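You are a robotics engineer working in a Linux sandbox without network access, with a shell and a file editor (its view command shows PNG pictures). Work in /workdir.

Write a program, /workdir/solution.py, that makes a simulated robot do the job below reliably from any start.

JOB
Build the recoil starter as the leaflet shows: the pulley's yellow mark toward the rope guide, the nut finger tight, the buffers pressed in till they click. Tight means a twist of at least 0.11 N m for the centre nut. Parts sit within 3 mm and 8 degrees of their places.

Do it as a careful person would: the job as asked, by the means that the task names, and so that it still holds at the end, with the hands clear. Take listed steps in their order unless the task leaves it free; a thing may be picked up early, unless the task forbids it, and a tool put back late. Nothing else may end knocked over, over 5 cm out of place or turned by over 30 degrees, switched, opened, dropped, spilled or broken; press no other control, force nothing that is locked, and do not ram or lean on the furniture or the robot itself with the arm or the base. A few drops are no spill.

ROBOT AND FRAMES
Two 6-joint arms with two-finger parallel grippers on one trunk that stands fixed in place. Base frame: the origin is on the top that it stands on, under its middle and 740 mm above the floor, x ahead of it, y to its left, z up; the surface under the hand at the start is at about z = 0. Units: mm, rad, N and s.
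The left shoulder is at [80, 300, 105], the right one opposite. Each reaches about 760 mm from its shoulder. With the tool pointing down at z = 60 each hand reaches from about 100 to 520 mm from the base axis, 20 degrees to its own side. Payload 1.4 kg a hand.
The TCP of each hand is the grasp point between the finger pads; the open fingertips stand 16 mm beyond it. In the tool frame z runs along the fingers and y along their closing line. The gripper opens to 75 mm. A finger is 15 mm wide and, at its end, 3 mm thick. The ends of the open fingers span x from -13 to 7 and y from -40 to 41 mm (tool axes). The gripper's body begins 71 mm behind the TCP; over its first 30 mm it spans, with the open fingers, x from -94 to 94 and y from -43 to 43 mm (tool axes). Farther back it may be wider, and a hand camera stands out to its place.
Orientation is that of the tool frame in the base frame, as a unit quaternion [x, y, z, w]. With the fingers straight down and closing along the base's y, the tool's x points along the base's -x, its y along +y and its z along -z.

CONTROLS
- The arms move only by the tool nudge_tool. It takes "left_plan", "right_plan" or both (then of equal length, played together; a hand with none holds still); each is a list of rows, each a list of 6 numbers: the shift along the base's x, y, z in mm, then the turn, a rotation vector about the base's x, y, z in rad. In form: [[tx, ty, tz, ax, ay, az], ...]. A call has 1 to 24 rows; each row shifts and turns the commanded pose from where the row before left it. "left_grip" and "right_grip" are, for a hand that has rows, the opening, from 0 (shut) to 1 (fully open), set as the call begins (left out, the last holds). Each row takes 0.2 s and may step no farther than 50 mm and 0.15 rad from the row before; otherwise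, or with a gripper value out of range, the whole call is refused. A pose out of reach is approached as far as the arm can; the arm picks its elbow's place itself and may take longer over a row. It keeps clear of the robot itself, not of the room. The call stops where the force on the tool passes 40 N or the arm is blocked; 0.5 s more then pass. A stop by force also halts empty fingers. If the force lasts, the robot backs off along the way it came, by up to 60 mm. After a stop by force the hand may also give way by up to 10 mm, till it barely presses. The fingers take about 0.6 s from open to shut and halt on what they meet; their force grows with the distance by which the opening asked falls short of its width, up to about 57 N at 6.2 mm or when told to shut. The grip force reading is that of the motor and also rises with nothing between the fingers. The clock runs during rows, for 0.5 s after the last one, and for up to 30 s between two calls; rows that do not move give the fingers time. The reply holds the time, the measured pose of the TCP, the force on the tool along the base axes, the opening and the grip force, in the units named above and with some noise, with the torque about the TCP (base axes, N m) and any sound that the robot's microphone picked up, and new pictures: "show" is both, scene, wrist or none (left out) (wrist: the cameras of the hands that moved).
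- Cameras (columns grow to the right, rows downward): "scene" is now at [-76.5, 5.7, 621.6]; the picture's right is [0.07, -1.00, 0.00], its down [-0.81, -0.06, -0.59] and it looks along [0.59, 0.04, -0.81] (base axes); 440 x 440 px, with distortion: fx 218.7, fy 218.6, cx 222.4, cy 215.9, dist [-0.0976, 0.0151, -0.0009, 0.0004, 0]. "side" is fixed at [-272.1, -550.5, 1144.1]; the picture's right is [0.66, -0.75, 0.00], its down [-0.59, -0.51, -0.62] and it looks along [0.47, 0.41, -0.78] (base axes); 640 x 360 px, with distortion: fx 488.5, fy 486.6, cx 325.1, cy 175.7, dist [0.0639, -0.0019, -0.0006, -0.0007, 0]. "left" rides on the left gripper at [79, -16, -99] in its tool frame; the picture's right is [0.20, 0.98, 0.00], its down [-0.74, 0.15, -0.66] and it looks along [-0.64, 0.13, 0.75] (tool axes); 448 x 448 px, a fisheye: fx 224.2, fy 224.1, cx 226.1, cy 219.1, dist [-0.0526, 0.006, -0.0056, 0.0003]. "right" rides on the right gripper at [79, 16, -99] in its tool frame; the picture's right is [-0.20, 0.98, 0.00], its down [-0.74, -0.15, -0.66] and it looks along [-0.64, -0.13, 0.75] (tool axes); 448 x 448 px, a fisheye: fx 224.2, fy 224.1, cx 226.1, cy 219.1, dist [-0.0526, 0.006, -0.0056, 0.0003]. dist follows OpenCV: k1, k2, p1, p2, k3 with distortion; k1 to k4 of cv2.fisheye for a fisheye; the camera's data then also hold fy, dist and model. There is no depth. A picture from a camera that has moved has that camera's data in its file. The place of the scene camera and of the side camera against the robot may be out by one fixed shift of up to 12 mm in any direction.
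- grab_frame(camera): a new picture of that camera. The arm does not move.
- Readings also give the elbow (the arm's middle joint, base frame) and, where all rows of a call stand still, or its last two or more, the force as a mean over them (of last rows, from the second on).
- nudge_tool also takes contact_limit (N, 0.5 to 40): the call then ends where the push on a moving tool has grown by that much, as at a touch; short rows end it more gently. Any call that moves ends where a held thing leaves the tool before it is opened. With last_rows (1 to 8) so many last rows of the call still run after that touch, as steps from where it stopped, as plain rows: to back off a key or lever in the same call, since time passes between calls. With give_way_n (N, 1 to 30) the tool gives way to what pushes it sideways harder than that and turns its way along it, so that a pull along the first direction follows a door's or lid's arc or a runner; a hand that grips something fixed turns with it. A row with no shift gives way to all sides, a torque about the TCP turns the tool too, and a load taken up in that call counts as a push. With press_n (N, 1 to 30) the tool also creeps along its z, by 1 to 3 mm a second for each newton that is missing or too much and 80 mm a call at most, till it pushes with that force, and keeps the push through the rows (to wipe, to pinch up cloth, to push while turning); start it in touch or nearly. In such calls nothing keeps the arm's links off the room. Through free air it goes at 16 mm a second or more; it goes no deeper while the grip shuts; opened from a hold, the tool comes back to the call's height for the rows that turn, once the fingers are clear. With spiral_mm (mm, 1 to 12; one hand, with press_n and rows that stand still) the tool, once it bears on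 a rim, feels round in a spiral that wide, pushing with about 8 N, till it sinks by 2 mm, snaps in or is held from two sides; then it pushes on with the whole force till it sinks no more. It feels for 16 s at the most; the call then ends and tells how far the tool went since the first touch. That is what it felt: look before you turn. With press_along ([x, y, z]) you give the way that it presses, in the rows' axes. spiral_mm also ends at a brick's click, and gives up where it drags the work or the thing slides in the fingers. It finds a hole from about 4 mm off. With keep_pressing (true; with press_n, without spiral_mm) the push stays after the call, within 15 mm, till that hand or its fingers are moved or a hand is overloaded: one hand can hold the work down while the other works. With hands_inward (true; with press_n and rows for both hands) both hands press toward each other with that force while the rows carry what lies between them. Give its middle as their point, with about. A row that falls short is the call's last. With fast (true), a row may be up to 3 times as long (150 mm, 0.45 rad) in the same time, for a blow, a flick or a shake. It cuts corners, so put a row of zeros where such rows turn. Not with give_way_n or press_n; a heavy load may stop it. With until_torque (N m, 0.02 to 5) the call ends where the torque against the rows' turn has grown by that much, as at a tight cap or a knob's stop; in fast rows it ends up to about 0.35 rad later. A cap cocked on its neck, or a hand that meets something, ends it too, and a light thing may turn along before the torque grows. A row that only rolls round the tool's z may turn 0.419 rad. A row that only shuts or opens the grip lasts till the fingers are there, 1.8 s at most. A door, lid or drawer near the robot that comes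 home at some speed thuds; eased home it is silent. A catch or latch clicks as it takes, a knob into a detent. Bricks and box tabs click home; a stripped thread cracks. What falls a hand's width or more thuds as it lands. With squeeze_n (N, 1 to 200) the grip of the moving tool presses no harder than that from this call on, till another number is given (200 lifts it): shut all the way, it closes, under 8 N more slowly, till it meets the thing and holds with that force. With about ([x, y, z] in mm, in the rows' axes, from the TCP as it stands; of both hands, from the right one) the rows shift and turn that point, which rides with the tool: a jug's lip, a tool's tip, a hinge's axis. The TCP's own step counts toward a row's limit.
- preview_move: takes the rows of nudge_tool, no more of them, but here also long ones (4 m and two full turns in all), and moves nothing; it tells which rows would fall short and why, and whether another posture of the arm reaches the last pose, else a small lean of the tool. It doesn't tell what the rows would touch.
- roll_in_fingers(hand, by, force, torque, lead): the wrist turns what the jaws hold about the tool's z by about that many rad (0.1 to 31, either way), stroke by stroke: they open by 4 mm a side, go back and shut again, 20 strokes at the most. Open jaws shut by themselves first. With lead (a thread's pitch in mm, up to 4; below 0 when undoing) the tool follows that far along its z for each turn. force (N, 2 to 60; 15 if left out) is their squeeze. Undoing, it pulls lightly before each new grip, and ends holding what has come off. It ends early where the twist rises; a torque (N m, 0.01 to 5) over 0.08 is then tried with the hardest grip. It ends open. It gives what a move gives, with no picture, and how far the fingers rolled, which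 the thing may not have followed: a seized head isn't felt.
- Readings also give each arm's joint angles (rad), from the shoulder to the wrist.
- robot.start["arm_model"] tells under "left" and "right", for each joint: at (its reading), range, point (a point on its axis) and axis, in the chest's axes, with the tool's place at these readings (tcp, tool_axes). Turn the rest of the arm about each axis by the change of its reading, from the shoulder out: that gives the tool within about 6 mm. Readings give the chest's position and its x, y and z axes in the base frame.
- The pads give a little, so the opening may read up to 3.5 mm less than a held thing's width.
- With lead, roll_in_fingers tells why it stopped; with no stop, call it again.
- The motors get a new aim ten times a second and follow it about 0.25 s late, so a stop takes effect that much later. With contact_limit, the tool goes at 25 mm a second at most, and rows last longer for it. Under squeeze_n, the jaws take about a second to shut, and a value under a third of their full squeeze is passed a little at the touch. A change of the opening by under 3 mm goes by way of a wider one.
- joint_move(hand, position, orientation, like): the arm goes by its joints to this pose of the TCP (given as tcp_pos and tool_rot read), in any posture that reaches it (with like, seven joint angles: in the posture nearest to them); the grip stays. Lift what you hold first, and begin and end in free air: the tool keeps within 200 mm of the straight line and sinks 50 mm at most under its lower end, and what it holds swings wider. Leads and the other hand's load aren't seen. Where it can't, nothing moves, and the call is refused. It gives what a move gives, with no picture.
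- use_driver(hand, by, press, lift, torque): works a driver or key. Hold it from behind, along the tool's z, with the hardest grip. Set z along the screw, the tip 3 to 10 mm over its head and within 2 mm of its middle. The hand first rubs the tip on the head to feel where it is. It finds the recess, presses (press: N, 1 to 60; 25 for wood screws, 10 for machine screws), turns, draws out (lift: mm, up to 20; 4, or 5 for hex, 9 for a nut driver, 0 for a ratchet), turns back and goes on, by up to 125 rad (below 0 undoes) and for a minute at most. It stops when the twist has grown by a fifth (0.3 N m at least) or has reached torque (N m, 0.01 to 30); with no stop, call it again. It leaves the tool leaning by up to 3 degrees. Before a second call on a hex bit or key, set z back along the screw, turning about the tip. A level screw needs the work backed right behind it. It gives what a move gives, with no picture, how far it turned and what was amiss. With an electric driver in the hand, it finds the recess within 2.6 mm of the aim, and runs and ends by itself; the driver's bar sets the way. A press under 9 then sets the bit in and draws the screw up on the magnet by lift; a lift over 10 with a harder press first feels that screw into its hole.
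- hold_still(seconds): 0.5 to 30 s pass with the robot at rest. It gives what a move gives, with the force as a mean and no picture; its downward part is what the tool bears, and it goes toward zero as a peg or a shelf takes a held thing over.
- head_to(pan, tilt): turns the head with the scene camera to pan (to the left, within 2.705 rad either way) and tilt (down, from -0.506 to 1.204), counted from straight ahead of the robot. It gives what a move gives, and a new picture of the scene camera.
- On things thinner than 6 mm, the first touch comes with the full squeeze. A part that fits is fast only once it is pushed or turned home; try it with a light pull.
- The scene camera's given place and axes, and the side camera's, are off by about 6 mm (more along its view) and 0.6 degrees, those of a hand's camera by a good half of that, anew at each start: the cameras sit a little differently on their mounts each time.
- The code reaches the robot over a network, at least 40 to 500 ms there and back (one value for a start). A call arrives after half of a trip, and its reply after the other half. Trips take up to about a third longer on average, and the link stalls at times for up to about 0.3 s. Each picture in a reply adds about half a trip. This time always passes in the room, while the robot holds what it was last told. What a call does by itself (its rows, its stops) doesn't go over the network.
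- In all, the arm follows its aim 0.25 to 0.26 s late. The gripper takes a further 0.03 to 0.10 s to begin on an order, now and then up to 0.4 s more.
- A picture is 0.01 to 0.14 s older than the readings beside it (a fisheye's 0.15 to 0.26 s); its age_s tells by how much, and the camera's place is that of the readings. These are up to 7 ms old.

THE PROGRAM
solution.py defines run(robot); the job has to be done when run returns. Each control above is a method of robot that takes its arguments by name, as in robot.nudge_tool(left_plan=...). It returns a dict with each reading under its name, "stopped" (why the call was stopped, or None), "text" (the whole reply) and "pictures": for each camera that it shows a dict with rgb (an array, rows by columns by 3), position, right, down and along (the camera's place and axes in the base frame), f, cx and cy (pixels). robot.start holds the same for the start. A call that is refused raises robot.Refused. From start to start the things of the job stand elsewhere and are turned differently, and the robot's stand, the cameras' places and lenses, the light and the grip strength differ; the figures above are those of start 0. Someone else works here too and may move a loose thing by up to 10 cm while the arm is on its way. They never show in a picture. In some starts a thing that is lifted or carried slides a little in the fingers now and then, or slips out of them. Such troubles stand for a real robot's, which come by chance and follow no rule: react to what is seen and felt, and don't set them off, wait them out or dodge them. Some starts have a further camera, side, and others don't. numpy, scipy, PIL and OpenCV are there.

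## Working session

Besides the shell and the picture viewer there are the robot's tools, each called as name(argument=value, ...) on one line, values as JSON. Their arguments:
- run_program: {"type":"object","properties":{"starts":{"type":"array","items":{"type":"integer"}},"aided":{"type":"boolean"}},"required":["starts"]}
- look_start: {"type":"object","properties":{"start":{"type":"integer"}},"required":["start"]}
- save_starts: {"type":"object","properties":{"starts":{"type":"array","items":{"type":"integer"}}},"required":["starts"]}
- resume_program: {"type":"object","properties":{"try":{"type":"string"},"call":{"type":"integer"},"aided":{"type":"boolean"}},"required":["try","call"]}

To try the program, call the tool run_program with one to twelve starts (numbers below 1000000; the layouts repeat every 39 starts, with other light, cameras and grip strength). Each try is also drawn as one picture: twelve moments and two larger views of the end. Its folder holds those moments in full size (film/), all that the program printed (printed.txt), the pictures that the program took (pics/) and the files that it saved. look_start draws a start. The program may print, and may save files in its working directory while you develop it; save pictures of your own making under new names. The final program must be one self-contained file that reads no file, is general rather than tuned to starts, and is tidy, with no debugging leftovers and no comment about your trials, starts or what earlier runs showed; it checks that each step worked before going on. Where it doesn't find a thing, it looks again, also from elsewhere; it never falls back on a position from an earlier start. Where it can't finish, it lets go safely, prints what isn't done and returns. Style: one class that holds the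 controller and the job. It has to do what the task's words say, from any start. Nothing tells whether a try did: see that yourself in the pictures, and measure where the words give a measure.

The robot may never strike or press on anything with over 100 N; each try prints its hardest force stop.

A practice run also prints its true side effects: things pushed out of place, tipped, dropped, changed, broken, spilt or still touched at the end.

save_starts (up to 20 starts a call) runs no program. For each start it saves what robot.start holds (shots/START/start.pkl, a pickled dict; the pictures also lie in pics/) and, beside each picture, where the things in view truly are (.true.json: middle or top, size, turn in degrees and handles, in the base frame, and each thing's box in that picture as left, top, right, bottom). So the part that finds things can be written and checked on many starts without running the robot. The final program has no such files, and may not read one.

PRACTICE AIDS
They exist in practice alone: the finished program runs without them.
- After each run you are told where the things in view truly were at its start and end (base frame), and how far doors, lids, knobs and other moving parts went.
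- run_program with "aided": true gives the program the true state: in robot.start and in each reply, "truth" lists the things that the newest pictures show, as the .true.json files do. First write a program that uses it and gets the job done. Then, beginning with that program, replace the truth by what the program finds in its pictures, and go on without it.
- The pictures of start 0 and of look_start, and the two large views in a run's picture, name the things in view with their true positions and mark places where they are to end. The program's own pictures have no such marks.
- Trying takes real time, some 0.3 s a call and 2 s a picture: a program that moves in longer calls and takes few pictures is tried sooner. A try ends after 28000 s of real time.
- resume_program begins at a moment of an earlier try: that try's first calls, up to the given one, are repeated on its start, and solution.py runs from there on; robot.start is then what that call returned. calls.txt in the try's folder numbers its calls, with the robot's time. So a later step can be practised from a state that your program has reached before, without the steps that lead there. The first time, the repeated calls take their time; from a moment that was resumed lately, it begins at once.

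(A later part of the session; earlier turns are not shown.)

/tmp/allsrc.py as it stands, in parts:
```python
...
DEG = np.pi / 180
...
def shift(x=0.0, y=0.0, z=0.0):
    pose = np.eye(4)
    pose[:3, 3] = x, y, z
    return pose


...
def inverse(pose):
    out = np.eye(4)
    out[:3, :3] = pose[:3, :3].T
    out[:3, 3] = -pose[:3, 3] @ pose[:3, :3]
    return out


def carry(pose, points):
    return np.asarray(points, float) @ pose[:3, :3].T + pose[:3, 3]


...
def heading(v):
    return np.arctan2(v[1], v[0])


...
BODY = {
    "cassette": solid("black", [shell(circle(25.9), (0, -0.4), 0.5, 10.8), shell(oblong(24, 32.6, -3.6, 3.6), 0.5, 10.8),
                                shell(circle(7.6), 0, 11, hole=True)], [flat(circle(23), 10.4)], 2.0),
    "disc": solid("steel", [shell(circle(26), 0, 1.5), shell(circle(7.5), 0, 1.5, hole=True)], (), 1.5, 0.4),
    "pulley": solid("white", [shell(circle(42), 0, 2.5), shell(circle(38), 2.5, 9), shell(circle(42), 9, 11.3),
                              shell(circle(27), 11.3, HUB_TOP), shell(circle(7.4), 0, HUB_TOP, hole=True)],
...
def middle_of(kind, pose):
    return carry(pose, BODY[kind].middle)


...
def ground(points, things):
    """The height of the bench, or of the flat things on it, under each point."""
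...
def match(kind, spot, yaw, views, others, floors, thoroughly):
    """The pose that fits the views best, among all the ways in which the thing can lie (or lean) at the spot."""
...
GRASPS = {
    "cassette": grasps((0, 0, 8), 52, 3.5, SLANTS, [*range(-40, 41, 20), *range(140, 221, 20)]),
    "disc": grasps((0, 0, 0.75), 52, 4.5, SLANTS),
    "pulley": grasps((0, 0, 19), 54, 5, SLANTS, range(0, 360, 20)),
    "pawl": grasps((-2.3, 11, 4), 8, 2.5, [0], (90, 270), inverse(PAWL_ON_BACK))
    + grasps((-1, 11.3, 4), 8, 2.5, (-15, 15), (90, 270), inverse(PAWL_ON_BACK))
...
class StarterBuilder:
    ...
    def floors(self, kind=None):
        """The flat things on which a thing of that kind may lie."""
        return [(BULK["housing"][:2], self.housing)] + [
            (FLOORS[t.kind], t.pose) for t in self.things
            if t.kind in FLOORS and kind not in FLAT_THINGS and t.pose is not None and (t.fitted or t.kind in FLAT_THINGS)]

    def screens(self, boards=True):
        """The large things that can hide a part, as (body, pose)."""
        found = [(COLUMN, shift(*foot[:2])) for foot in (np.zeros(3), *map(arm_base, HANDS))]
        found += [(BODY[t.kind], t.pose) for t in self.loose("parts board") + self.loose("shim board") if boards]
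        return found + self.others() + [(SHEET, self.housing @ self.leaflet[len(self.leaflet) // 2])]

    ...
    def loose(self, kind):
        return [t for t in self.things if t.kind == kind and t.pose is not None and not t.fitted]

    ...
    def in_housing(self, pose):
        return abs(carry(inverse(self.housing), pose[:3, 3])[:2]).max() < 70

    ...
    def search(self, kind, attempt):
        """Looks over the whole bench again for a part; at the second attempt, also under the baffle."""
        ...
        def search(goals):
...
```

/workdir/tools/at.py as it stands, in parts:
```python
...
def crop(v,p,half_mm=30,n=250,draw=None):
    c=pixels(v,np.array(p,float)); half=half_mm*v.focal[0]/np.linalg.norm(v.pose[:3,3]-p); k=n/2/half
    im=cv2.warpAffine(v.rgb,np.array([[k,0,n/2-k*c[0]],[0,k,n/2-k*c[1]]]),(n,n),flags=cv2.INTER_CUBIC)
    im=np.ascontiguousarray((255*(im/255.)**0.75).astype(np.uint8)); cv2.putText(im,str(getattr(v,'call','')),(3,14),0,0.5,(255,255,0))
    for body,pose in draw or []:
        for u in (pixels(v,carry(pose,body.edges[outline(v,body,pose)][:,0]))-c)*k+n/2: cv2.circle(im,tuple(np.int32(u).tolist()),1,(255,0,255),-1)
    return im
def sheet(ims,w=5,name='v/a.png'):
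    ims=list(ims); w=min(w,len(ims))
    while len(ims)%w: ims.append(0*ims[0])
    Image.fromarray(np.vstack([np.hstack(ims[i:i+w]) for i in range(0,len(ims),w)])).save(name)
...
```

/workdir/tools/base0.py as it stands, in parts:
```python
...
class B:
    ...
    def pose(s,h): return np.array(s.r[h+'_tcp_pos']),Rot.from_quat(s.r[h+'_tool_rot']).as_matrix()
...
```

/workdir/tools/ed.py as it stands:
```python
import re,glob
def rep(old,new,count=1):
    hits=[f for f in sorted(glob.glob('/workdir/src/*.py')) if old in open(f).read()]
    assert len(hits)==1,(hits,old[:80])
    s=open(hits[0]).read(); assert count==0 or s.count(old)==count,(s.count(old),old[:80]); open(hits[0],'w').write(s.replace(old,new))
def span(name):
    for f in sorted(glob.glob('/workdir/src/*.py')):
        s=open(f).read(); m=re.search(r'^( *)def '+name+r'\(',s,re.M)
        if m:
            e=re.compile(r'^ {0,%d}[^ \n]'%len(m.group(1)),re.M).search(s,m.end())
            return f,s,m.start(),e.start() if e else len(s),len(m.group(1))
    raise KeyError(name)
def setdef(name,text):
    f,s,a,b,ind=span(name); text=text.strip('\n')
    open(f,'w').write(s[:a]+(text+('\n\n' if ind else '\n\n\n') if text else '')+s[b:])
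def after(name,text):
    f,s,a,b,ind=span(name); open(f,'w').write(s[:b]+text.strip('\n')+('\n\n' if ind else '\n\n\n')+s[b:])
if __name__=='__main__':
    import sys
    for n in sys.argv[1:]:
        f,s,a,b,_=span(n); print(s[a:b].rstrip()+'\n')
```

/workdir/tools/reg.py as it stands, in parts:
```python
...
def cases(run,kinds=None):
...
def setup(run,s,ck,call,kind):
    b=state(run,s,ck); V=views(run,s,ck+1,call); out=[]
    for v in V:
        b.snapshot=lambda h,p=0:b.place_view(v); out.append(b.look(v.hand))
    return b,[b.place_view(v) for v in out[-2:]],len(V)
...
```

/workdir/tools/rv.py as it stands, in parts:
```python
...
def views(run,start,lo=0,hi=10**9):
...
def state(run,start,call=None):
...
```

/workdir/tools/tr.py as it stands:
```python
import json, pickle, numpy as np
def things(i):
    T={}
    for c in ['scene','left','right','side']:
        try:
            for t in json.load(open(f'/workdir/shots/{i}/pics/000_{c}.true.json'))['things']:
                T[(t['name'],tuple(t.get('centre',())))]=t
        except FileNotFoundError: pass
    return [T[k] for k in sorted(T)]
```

View /workdir/v/a.png

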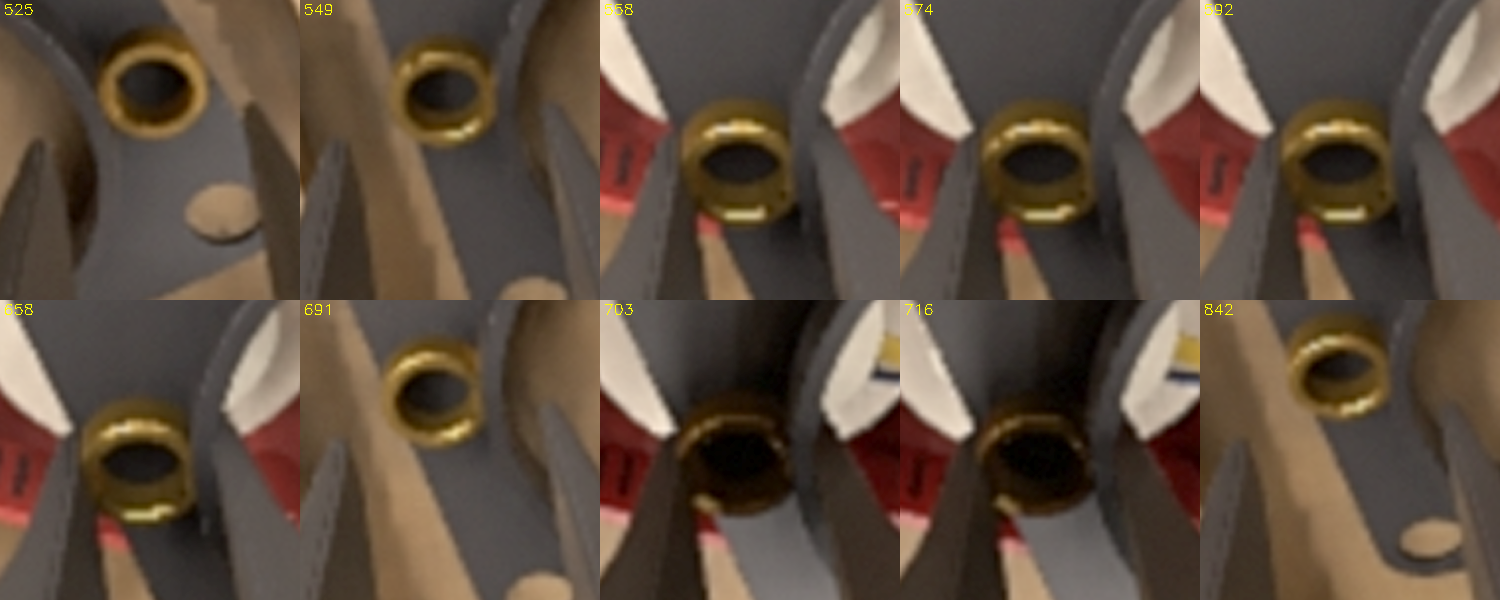

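```bash
cd /workdir && ./py tools/ed.py crowding hand_balls; W=170 ./lg 45 33 445 | grep -v "lower\|pulley" | head -24; ./py tools/at.py 45 33 440 520 317 -60 4
```

```text
def crowding(room, tool, width, leaving, slack=0.0):
    """How cramped a grasp is (infinite if the hand has no room), and the opening with which to come or go."""
    options, tool = [], shift(z=3.0 * (tool[2, 2] > -0.5)) @ tool
    for margin in (12, 8, 5, 1.5)[:3 + leaving]:
        balls = hand_balls(round(width + margin))
        clear = min(clearances(room, balls, shift(z=up) @ tool).min() for up in (1.5, 8, 18)) + slack
        bulk = clearances(room, balls[balls[:, 2] < -20], tool).min() + slack
        cost = 3 / margin + 1 / min(clear, 4) + 2 / (bulk + 1) - 0.5 if clear > 0.3 and bulk > 1 else np.inf
        options.append((cost, width + max(margin, 4)))
        if clear > 4 or clear < -6:
            break
    return min(options)

def hand_balls(gap):
    """Balls (x, y, z, radius) that stand for a hand with this opening, in the tool's frame."""
    balls = [(x, y, -82, 19) for x in (-79, -44, -8) for y in (-32, 0, 32)]
    balls += [(-90, y, -75, 5) for y in (-39, 39)]
    balls += [(-44, 0, -118, 38), (-44, 0, -166, 46), (79, 14, -103, 24), (79, -14, -103, 24),
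              (50, 0, -128, 24), (14, 0, -138, 24)]
    for side in (-1, 1):
        rings = finger(side, gap).rings
        balls += [(x, side * (gap / 2 + y), z, 4) for x, z in ((-50, -37), (-60, -44), (-72, -49), (-82, -52), (-91, -55))
                  for y in (7, 15, -0.45 * z)]
        for z in (16, 14.3, 10, 5, -1, -8, -16, -25, -34, -44, -54):
            a, b, c, d = (np.array([np.interp(z, rings[:, 0, 2], rings[:, j, k]) for k in range(3)]) for j in range(4))
            for start, end in ((a, b), (d, c)):
                balls += [(*p, 0.045 * (TIP - z)) for p in np.linspace(start, end, 4 + int((TIP - z) / 16))]
    return np.array(balls, float)

[c447] CK cpu 107
[c456] located pawl 0.60 [279.66 8.25 21.79] tilt 85.47 [([274,11,22],-36,90),([346,73,58],-89,0)]
[c456] misfit pawl [-60.93 -99. -37.99 87.94 -5.49 -42.88]
[c459] plan pawl 9.60 [('l',0,'b',31,[-20,16,-52],36.5),('l',1,'s',31,[44,-48,-37],36.5)]
[c463] hover 0.56 91 [-0.73 -0.03 -0.02 -0.02 -0.01 -5.03]
[c467] gripped 0.20 0.10 [-0.2 0.88 -1.11 0.28 0.13 0.28]
[c469] TROUBLE the fingers have missed the pawl
[c480] CK cpu 111
[c488] astray pawl
[c501] located pawl 0.46 [320.07 -67.56 11.64] tilt 73.48 [([317,-60,4],-52,90),([346,73,58],-89,0)]
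[c501] misfit pawl [ -21.56 -172.14 -51.61 -45.24 57.9 -0.43]
[c501] plan pawl inf []
[c501] plan pawl inf []
[c501] plan pawl inf []
[c501] TROUBLE there is no way to take the pawl
[c515] CK cpu 145
[c528] located pawl 0.51 [320.79 -68.42 10.99] tilt 72.75 [([317,-60,4],-52,90),([346,73,58],-89,0)]
[c528] misfit pawl [ -20.73 -172.89 -52.22 -45.74 56.57 0.34]
[c528] plan pawl inf []
[c528] plan pawl inf []
[c528] plan pawl inf []
[c528] TROUBLE there is no way to take the pawl
[c540] CK cpu 163
[c553] located pawl 0.50 [320.11 -67.44 10.23] tilt 72.50 [([317,-60,4],-52,90),([346,73,58],-89,0)]
```

View /workdir/v/a.png

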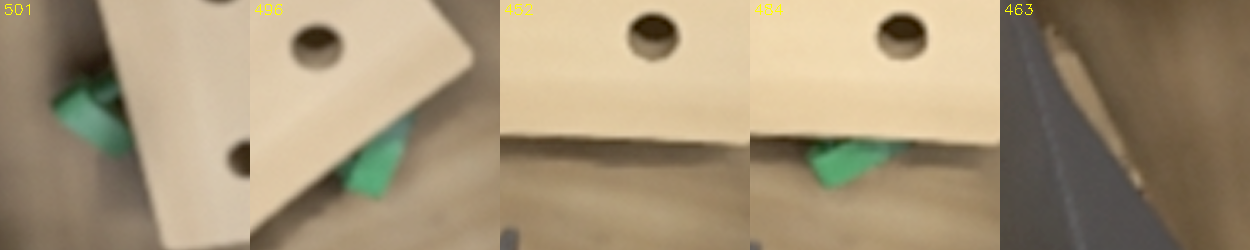

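```bash
cd /workdir && for f in runs/04[0-35]_start*/log.txt; do grep -a -B14 "missed the pawl" $f | grep -a "located\|plan\|hover\|gripped" | tail -4| sed "s/  */ /g; s/ p[0-9]* t[0-9]*//; s#^#${f:5:12} #; s/, /,/g; s/\.0\b//g" | cut -c1-160; done; cat tools/gs.py | head -5; sed -n 30,35p src/g_grasps.py; ./py tools/ed.py shoves leaving
```

```text
040_start1/l [c537] plan pawl 16.90 [('r',0,'b',80,[-5,-25,-102],34),('r',177,'b',80,[18,-17,-42],34),('r',177,'b',0,[0,0,70],20),('r',43,'l',0,[0,0,17],20),('r
040_start1/l [c547] plan pawl 17.00 [('l',0,'b',60,[11,-23,-64],34),('l',175,'b',60,[4,-25,-79],34),('r',175,'b',0,[0,0,17],20),('r',43,'l',0,[0,0,17],20),('r',
040_start1/l [c557] hover 0.49 92 [ 0.28 1.61 -0.08 0.03 -0. -0.08]
040_start1/l [c562] gripped 0.00 24.40 [ 0.4 0.02 0.38 0.01 -0.05 -0.09]
040_start24/ [c320] located pawl 0.66 [485.99 -15.01 4.45] tilt 88.53 [([483,-21,4],-74,90),([148,-300,4],-84,90)]
040_start24/ [c320] plan pawl 11.20 [('r',0,'b',4,[3,15,-100],20),('r',62,'l',4,[-10,11,-46],13),('r',62,'l',18,[42,21,34],36.5),('r',1,'s',18,[-5,45,-83],36.5)
040_start24/ [c326] hover 0.74 75 [-0.58 0.57 -0.04 0.02 -0.03 0.64]
040_start24/ [c331] gripped 16.90 33.60 [ 0.58 1.06 -0.94 0.18 0.14 0.29]
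040_start3/l [c545] located pawl 0.55 [215.51 484.35 5.12] tilt 89.46 [([119,85,4],-24,90),([197,483,4],154,90)]
040_start3/l [c545] plan pawl 10.40 [('l',0,'b',4,[-2,-15,84],20),('l',60,'l',4,[-14,6,-25],16),('l',60,'l',17,[18,47,77],36.5),('l',2,'s',17,[-18,-38,62],36.5)
040_start3/l [c551] hover 0.62 95 [-0.9 0.41 -0.01 0.05 -0.04 0.23]
040_start3/l [c555] gripped 16.40 32.60 [ 0.5 0.1 -0.24 -0.24 0.28 -0.27]
041_start12/ [c628] located pawl 0.65 [354.02 154.95 4.33] tilt 91.05 [([351,152,4],23,90),([-9,-196,4],-14,90)]
041_start12/ [c631] plan pawl 11.00 [('l',0,'b',1,[0,0,46],20),('l',61,'l',1,[0,0,26],13),('r',61,'l',17,[48,-13,0],36.5),('r',1,'s',17,[13,39,-111],36.5)]
041_start12/ [c635] hover 0.68 95 [ 0.06 1.06 -0.02 -0.05 0. -0.05]
041_start12/ [c639] gripped 0.00 0.00 [ 0.48 -0.06 -0.18 0.09 0.21 0.54]
041_start5/l [c366] located pawl 0.57 [ 263.26 -139.05 22.7 ] tilt 89.79 [([274,-140,22],-34,90),([443,-37,4],-136,90)]
041_start5/l [c369] plan pawl 6.80 [('r',0,'b',18,[45,9,21],36.5),('r',1,'s',18,[-5,45,-83],36.5)]
041_start5/l [c373] hover 0.61 75 [-0.06 0.22 0.18 0.04 0.03 -0.22]
041_start5/l [c377] gripped 8.70 35.10 [-0.68 -0.31 0.52 -0.11 -0.3 0.28]
041_start6/l [c467] located pawl 0.70 [ 76.69 -132.29 4.91] tilt 89.99 [([81,-132,4],109,90),([297,-126,58],-88,0)]
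041_start6/l [c481] plan pawl 18.00 [('r',0,'b',29,[-18,-32,58],17.2),('r',20,'l',29,[-3,36,-85],17.2),('r',20,'l',2,[-14,5,-19],20),('r',37,'l',2,[-8,12,-56],2
041_start6/l [c487] hover 0.71 86 [ 0.7 0.04 -0.01 -0. 0.03 0.13]
041_start6/l [c495] gripped 0.10 6.10 [-1.67 0.79 0.99 -0.37 -1.42 -0.08]
042_start10/ [c448] located pawl 0.66 [343. 64.87 23.37] tilt 93.65 [([283,157,58],92,0),([353,62,22],45,90)]
042_start10/ [c454] plan pawl 7.50 [('r',0,'b',29,[-2,38,-73],36.5),('r',1,'s',29,[32,45,48],36.5)]
042_start10/ [c459] hover 0.56 97 [ 0.3 0.31 -0.03 -0. -0.02 -0.77]
042_start10/ [c464] gripped 0.00 30.90 [-0.73 0.14 -0.73 0.28 0.01 0.51]
042_start66/ [c480] located pawl 0.62 [287.74 14.19 22.91] tilt 84.67 [([275,12,22],-35,90),([344,73,58],-92,0)]
042_start66/ [c483] plan pawl 10.10 [('l',0,'b',31,[-20,14,-52],36.5),('l',1,'s',31,[40,-51,-42],36.5)]
042_start66/ [c487] hover 0.49 90 [-0.72 0.11 -0.01 -0.01 -0.02 -4.74]
042_start66/ [c491] gripped 9.80 31.60 [-0.69 0.62 0.65 0.98 0.68 0.8 ]
043_start19/ [c499] located pawl 0.54 [511.79 -75.15 6.33] tilt 90.49 [([514,-76,4],127,90),([348,24,58],-82,0)]
043_start19/ [c502] plan pawl 12.60 [('r',0,'b',4,[1,-15,93],20),('r',59,'l',4,[-2,15,-81],16),('l',59,'l',31,[-9,29,-55],36.5),('l',1,'s',31,[54,-34,-22],36.5)
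043_start19/ [c506] hover 0.60 81 [ 1.43 1.86 -0. -0.03 0.03 -1.09]
043_start19/ [c510] gripped 16.40 30.70 [-0.95 -0.35 -1.37 0.25 -0.07 0.34]
043_start32/ [c461] located pawl 0.72 [396.62 54.18 23.67] tilt 90.01 [([334,157,58],89,0),([402,61,22],45,90)]
043_start32/ [c466] plan pawl 8.50 [('r',0,'b',31,[1,30,-75],36.5),('r',1,'s',31,[36,53,48],36.5)]
043_start32/ [c471] hover 0.59 90 [-0.31 0.72 -0.02 0.05 0.02 0.54]
043_start32/ [c476] gripped 0.00 33.80 [ 0.74 1.07 -1.36 0.18 -0.03 0.27]
043_start94/ [c355] located pawl 0.51 [ 625.37 -378.46 8.5 ] tilt 179.98 [([330,-246,4],-153,90),([606,-379,4],-94,90)]
043_start94/ [c358] plan pawl 17.80 [('r',0,'b',33,[36,6,8],17.2),('r',166,'b',33,[34,11,16],17.2),('l',166,'b',32,[-6,-36,79],17.2),('l',154,'b',32,[11,-34,-70
043_start94/ [c362] hover 0.32 90 [-2.57 3.39 -0.14 0.03 0.01 -0.44]
043_start94/ [c370] gripped 0.00 36.70 [ 1.29 0.26 -0.07 -0.04 0.31 0.25]
045_start30/ [c547] located pawl 0.63 [157.06 292.84 4.18] tilt 89.69 [([162,291,4],-86,90),([345,23,58],-89,0)]
045_start30/ [c555] plan pawl 32.50 [('l',0,'b',39,[-36,-3,4],17.2),('l',73,'l',39,[3,36,-96],17.2),('l',73,'l',0,[0,0,-24],20),('l',38,'l',0,[0,0,11],16),('l',
045_start30/ [c559] hover 0.57 77 [ 0.88 -0.06 -0. 0. -0.04 0.32]
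045_start30/ [c567] gripped 0.10 18.30 [-0.68 0.11 1.85 0.54 0.31 -0.18]
045_start33/ [c456] located pawl 0.60 [279.66 8.25 21.79] tilt 85.47 [([274,11,22],-36,90),([346,73,58],-89,0)]
045_start33/ [c459] plan pawl 9.60 [('l',0,'b',31,[-20,16,-52],36.5),('l',1,'s',31,[44,-48,-37],36.5)]
045_start33/ [c463] hover 0.56 91 [-0.73 -0.03 -0.02 -0.02 -0.01 -5.03]
045_start33/ [c467] gripped 0.20 0.10 [-0.2 0.88 -1.11 0.28 0.13 0.28]
"""grasp statistics: ./py tools/gs.py kind RUN..."""
import sys,glob,re,collections
kind=sys.argv[1]; S=collections.defaultdict(list)
for r in sys.argv[2:]:
    for f in sorted(glob.glob('/workdir/runs/%03d_start*/log.txt'%int(r))):
    "pawl": grasps((-2.3, 11, 4), 8, 2.5, [0], (90, 270), inverse(PAWL_ON_BACK))
    + grasps((-1, 11.3, 4), 8, 2.5, (-15, 15), (90, 270), inverse(PAWL_ON_BACK))
    + grasps((-3, 10.7, 4), 8, 2.5, (-12, 12), (90, 270), inverse(PAWL_ON_BELLY))
    + grasps((-3.3, 5.8, 6), 24.5, 3.2, SLANTS[:5], (15.4, 195.4))
    + grasps((-3.3, 5.8, 6.5), 24.5, 6.7, (-38, -41, -45, 53, 57, 61), (17, 197))
    + grasps((0, 0, -6), 5.2, 4, (-36, 36) + STEEP, (-8.4, 171.6), UPSIDE_DOWN),
def shoves(kind, pose, ahead):
    """Tool poses from which the fingertips can push a part along the bench in that direction."""
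    corners, aside = carry(pose, BODY[kind].corners), np.cross(Z, ahead)
    tools = turn(heading(ahead) * Z) @ PUSHERS
    for tool in tools:
        tips = carry(tool, hand_balls(PUSH_GAP)[:, :3])
        tips = tips[tips[:, 2] < tips[:, 2].min() + np.ptp(corners[:, 2])]
        lowest = tips[tips[:, 2] < tips[:, 2].min() + 6].mean(0)
        tool[:3, 3] = (ahead * ((corners @ ahead).min() - (tips @ ahead).max() - 4) + aside * ((middle_of(kind, pose) - lowest) @ aside)
                       + Z * (corners[:, 2].min() + 2 - tips[:, 2].min()))
    return tools

def leaving(kind, role, pose, tools):
    """The tool poses from which a part, once let go, falls into its pose on the bench, on a ledge or in its seat."""
    if role == "bench":
        return eased(tools, STEEPEST, middle_of(kind, pose), 0.6 * BODY[kind].radius)
    return shift(z=KIND[kind].drop) @ tools
```

```bash
cd /workdir && cat > /tmp/t2.py <<'E'
from at import *
import reg
b=state(45,33,515); t=b.loose('pawl')[0]; B=b.loose('parts board')[0]
print(middle_of('pawl',t.pose).round(1), 'board',B.pose[:3,3].round(1),heading(B.pose[:,0])/DEG,B.score,'rel',carry(inverse(B.pose),middle_of('pawl',t.pose)).round(1))
print([(x['name'],x['centre'],x['yaw']) for x in reg.truth0(33) if 'parts' in x['name']])
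V=views(45,33,481,530); print([v.call for v in V])
sheet([crop(v,middle_of('pawl',t.pose),35,280,[(BODY['pawl'],t.pose),(BODY['parts board'],B.pose)]) for v in V[:10]])
E
./py /tmp/t2.py; grep -n "^PUSHERS" -B1 -A3 src/g_grasps.py
```

```text
[320.1 -67.6  11.6] board [ 270.3 -130.8   -0.1] -78.65686196809898 0.7573240636520711 rel [-52.2  61.2  11.7]
[]
[484, 488, 496, 501, 510, 515, 523, 528]
48-PUSH_GAP = 6
49:PUSHERS = np.array([turn(spin * DEG * Z) @ turn(-pitch * DEG * Y) @ turn(lean * DEG * X) @ DOWN
50-                    for spin, pitch, lean in itertools.product(range(0, 360, 90), range(-45, 46, 15), range(-40, 41, 20))])
51-
52-
```

View /workdir/v/a.png

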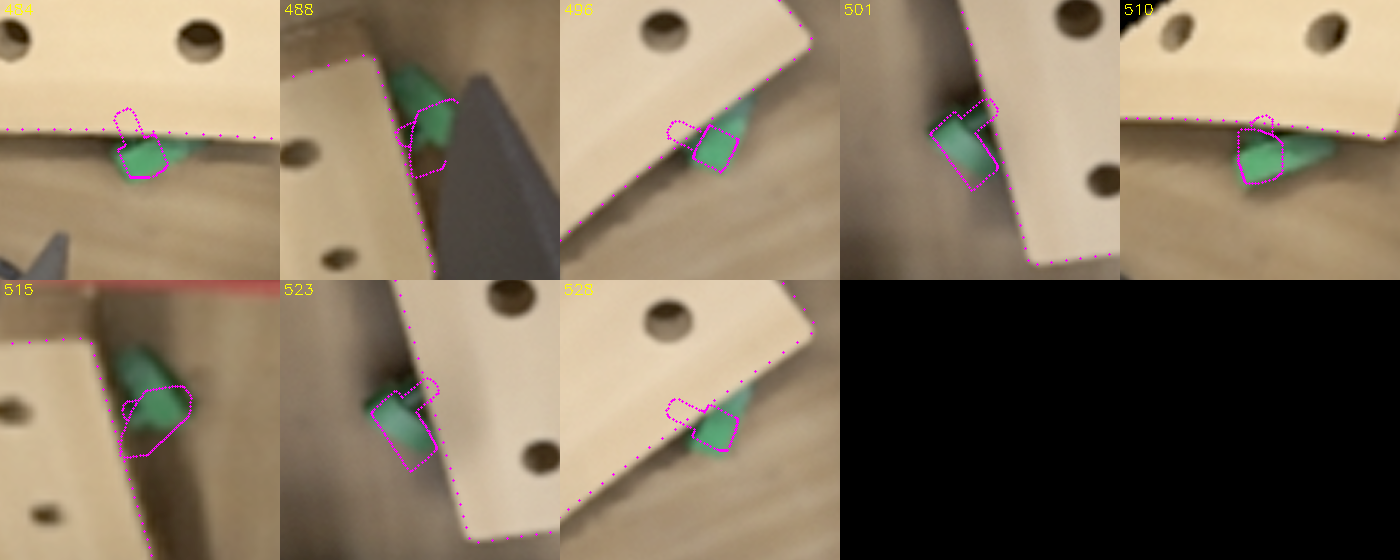

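```bash
cd /workdir && grep -a "cand bush\|cand guide\|located bush\|astray\|hint\|TROUBLE" runs/045_start71/log.txt | sed "s/  */ /g; s/ p[0-9]* t[0-9]*//; s/, /,/g; s/\.0\b//g" | cut -c1-120 | awk -F'[]c]' '$2<700' | head -40; echo; grep -a "cand retainer\|located retainer\|astray ret\|hint" runs/045_start133/log.txt | sed "s/  */ /g; s/ p[0-9]* t[0-9]*//; s/, /,/g; s/\.0\b//g" | cut -c1-120 | head -20;  W=150 ./lg 45 133 640 | head -30
```

```text
[c135] cand bush [194.93 407.79 0. ] 0.34
[c135] cand bush [ 471.31 -164.96 0. ] 0.29
[c135] cand guide [194.93 407.79 0. ] 0.50
[c135] cand guide [ 471.33 -162.96 0. ] 0.23
[c135] cand guide [ 471.31 -164.96 0. ] 0.20
[c135] cand guide [ 471.29 -166.96 0. ] 0.21
[c135] cand guide [ 297.4 -155.25 17.29] 0.14
[c144] cand bush [194.89 403.79 0. ] 0.31
[c192] cand bush [192.91 405.81 0. ] 0.61
[c201] cand bush [194.87 401.79 0. ] 0.43
[c201] cand guide [194.91 405.79 0. ] 0.49
[c201] cand guide [168.06 116.04 0. ] 0.08
[c201] cand guide [168.04 114.04 0. ] 0.08
[c201] cand guide [170.06 116.02 0. ] 0.13
[c201] cand guide [170.04 114.02 0. ] 0.13
[c242] cand bush [192.89 403.81 0. ] 0.61
[c251] cand guide [192.89 403.81 0. ] 0.53
[c251] cand guide [172.06 116. 0. ] 0.12
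[c251] cand guide [174.06 115.98 0. ] 0.11
[c251] cand guide [176.06 115.96 0. ] 0.14
[c251] cand guide [178.06 115.94 0. ] 0.12
[c298] cand bush [192.89 403.81 0. ] 0.55
[c351] cand guide [194.87 401.79 0. ] 0.43
[c386] cand bush [192.89 403.81 0. ] 0.54
[c427] cand guide [ 483.25 -171.07 0. ] 0.24
[c471] cand guide [192.89 403.81 0. ] 0.56
[c471] cand guide [ 487.21 -175.11 0. ] 0.40
[c498] cand bush [192.1 406.61 0. ] 0.30
[c498] astray bush 0.37 [193.69 404.16 11.05] 77.80
[c498] located bush 0.30 [194.33 404.76 12.36] tilt 98.32 [([478,-154,20],-78,0)]
[c530] cand bush [326.71 384.49 0. ] 0.27
[c530] astray bush 0.25 [327.78 385.38 9.42] 22.99
[c542] cand bush [326.71 384.49 0. ] 0.29
[c542] astray bush 0.26 [326.49 383.64 10.4 ] 30.49
[c542] hint bush [193.82 400.77 9.73] 7
[c551] cand bush [322.67 380.53 0. ] 0.35
[c560] cand bush [322.88 380.37 0. ] 0.31
[c560] cand bush [326.71 384.49 0. ] 0.27
[c560] astray bush 0.25 [324.88 383.77 7.03] 39.25
[c560] located bush 0.34 [322.58 380.91 5.05] tilt 78.98 [([478,-154,20],-78,0)]

[c134] cand retainer [ 271.88 -182.81 0. ] 0.35
[c134] cand retainer [117.41 -91.43 0. ] 0.40
[c134] cand retainer [193.51 -14.79 17.56] 0.12
[c134] cand retainer [ 61.31 -224.56 0. ] 0.11
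[c134] cand retainer [ 91.76 373.76 0. ] 0.05
[c241] cand retainer [127.31 -89.98 0. ] 0.24
[c241] cand retainer [81.64 28.66 0. ] 0.09
[c241] cand retainer [183.91 -98.27 0. ] 0.01
[c253] cand retainer [121.31 9. 0. ] 0.01
[c253] cand retainer [110.12 -27.81 0. ] 0.02
[c253] cand retainer [190.73 -26.12 18.43] 0.10
[c342] cand retainer [121.66 -92.82 0. ] 0.22
[c351] cand retainer [131.58 -99.86 0. ] 0.17
[c351] cand retainer [145.72 -96.98 0. ] 0.09
[c420] cand retainer [121.67 -95.65 0. ] 0.19
[c420] cand retainer [ 62.09 -42.12 0. ] 0.08
[c420] cand retainer [ 46.47 -23.79 0. ] 0.37
[c653] astray retainer
[c656] astray retainer
[c658] astray retainer
[c642] pulley 0.58 [ 0.21 -0.06 35. 0. 0. -0.28] sd 0.37 [([354,-85,48],-45,0)]
[c642] located bush 0.60 [370.11 -83.86 63.18] tilt 0.42 [([354,-85,62],-153,0)]
[c642] misfit bush [-0.41 -0.42 0.38 -0.39 -0.16 -0.35]
[c642] CK cpu 156
[c652] no travel right [ 7.52 117.31 78.77] there is no clear way
[c653] no travel right [ 1.57 147.51 111.79] the arm would meet the robot
[c653] astray retainer
[c654] no travel right [ 4.8 130.71 87.03] the arm would meet the robot
[c655] no travel right [ 1.6 147.87 120.04] the arm would meet the robot
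[c656] no travel right [ 40.19 149.23 120.04] the arm would meet the robot
[c656] astray retainer
[c657] no travel right [ 2.07 144.15 95.28] the arm would meet the robot
[c658] no travel right [ 2.05 146.28 128.29] the arm would meet the robot
[c658] astray retainer
[c668] no travel right [ 7.52 117.31 78.77] there is no clear way
[c669] no travel right [ 1.57 147.51 111.79] the arm would meet the robot
[c669] astray retainer
[c670] no travel right [ 4.8 130.71 87.03] the arm would meet the robot
[c671] no travel right [ 1.6 147.87 120.04] the arm would meet the robot
[c672] no travel right [ 40.19 149.23 120.04] the arm would meet the robot
[c672] astray retainer
[c673] no travel right [ 2.07 144.15 95.28] the arm would meet the robot
[c674] no travel right [ 2.05 146.28 128.29] the arm would meet the robot
[c674] astray retainer
[c684] no travel right [ 7.52 117.31 78.77] there is no clear way
[c685] no travel right [ 1.57 147.51 111.79] the arm would meet the robot
[c685] astray retainer
[c686] no travel right [ 4.8 130.71 87.03] the arm would meet the robot
[c687] no travel right [ 1.6 147.87 120.04] the arm would meet the robot
[c688] no travel right [ 40.19 149.23 120.04] the arm would meet the robot
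```

```bash
cd /workdir && cat > /tmp/g.py <<'E'
from rv import *
import re,collections
S=collections.defaultdict(list)
for f in sorted(glob.glob('/workdir/runs/04[0-35]_start*/log.txt')):
    k=None
    for l in open(f):
        m=re.search(r"plan (\w+) [\d.]+ \[\('\w', 0, 'b', (\d+)",l)
        if m: k,i=m[1],int(m[2])
        if ' wrench ' in l: k,i='nut',0
        m=re.search(r'gripped ([-\d.]+)',l)
        if m and k and i<len(GRASPS[k]): S[k,GRASPS[k][i].width].append(round(float(m[1])-GRASPS[k][i].width,1))
for k,v in sorted(S.items()):
    v=sorted(x for x in v if x>-6); print(k,len(v),v[:3],np.median(v) if v else '',v[-7:])
E
./py /tmp/g.py
cat > /tmp/la.py <<'E'
from reg import *
TW={'bush':'guide','guide':'bush','cassette':'retainer','retainer':'cassette'}
def one(c):
    run,s,ck,call,kind=c
    try:
        b,V,n=setup(*c)
        l=[l for l in open('/workdir/runs/%03d_start%d/log.txt'%(run,s)) if l.startswith('[c%d '%call) and 'located' in l][0]
        m=re.search(r'located \w+ ([\d.]+) \[(.*?)\]',l); p=np.array(m[2].split(),float)
        if b.in_housing(shift(*p)): return None
        p[2]=ground(p,b.floors()); o=TW[kind]
        return kind,float(m[1]),round(match(o,p,0,V,b.screens(),b.floors(o),False).score,2),run,s
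    except Exception as e: return None
if __name__=='__main__':
    import multiprocessing as mp
    C=[c for r in (42,43,45) for c in cases(r,list(TW))]
    with mp.Pool(2) as P: R=[r for r in P.map(one,C) if r]
    for k in TW:
        v=sorted([r[1:] for r in R if r[0]==k],key=lambda r:r[0]-r[1]); print(k,len(v),'med',np.median([r[:2] for r in v],axis=0),[tuple(map(float,x)) for x in v[:6]])
E
time ./py /tmp/la.py
```

```text
('baffle', 4.1) 56 [-1.7, -1.6, -1.6] -0.4 [-0.1, -0.1, 0.0, 0.0, 0.0, 0.1, 0.1]
('buffer', 19) 165 [-1.8, -1.8, -1.7] -1.4 [-0.9, -0.9, -0.9, -0.8, -0.7, -0.7, -0.6]
('bush', 9) 0 []  []
('bush', 19.8) 79 [-3.2, -3.0, -3.0] -1.3 [-0.5, 0.4, 0.7, 1.2, 1.5, 1.5, 2.5]
('cassette', 52) 66 [-2.2, -2.2, -2.2] -1.8 [-1.6, -1.6, -1.5, -1.5, -1.4, -1.4, -0.8]
('disc', 52) 60 [-2.8, -2.8, -2.6] -1.3 [-1.0, -1.0, -1.0, -1.0, -0.9, -0.9, 2.9]
('guide', 15) 43 [-1.4, -1.2, -1.1] -0.8 [-0.7, -0.7, -0.7, -0.6, -0.5, -0.5, -0.5]
('guide', 20) 4 [-0.7, -0.7, -0.6] -0.6499999999999999 [-0.7, -0.7, -0.6, -0.3]
('nut', 12) 1 [-0.6] -0.6 [-0.6]
('nut', 13.9) 73 [-1.1, -1.1, -1.0] -0.5 [-0.3, -0.3, -0.3, -0.2, -0.1, -0.1, -0.1]
('nut', 16) 9 [-2.8, -1.1, -1.1] -1.1 [-1.1, -1.1, -1.1, -1.0, -1.0, -0.9, -0.7]
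('pawl', 5.2) 6 [-5.2, -5.1, -5.1] -2.8499999999999996 [-5.2, -5.1, -5.1, -0.6, -0.5, -0.5]
('pawl', 8) 127 [-0.5, -0.4, -0.4] 0.0 [8.4, 8.4, 8.9, 15.8, 16.0, 16.0, 16.0]
('pawl', 24.5) 149 [-1.5, -1.1, -1.0] -0.6 [-0.3, -0.3, -0.3, -0.3, -0.3, -0.2, -0.1]
('pulley', 54) 92 [-2.4, -2.1, -2.1] -1.7 [-0.8, -0.8, -0.8, -0.7, -0.7, -0.7, -0.6]
('retainer', 21) 47 [-1.5, -1.4, -1.4] -0.4 [-0.1, -0.1, 0.0, 0.0, 0.0, 0.0, 0.1]
bush 57 med [0.46 0.27] [(0.28, 0.55, 45.0, 71.0), (0.31, 0.58, 45.0, 71.0), (0.3, 0.56, 45.0, 71.0), (0.32, 0.58, 45.0, 71.0), (0.29, 0.53, 45.0, 71.0), (0.33, 0.56, 45.0, 71.0)]
guide 38 med [0.6  0.26] [(0.46, 0.26, 43.0, 37.0), (0.52, 0.31, 43.0, 37.0), (0.53, 0.32, 45.0, 38.0), (0.53, 0.3, 42.0, 60.0), (0.5, 0.24, 43.0, 37.0), (0.59, 0.3, 42.0, 46.0)]
cassette 41 med [0.63 0.28] [(0.6, 0.3, 43.0, 18.0), (0.63, 0.33, 43.0, 2.0), (0.61, 0.3, 43.0, 94.0), (0.63, 0.32, 45.0, 133.0), (0.63, 0.32, 45.0, 36.0), (0.65, 0.33, 42.0, 70.0)]
retainer 30 med [0.66 0.12] [(0.57, 0.12, 42.0, 10.0), (0.59, 0.14, 42.0, 60.0), (0.57, 0.11, 42.0, 70.0), (0.59, 0.13, 45.0, 36.0), (0.59, 0.11, 43.0, 23.0), (0.6, 0.12, 43.0, 94.0)]
real	2m9.701s
user	3m15.308s
sys	0m1.583s
```

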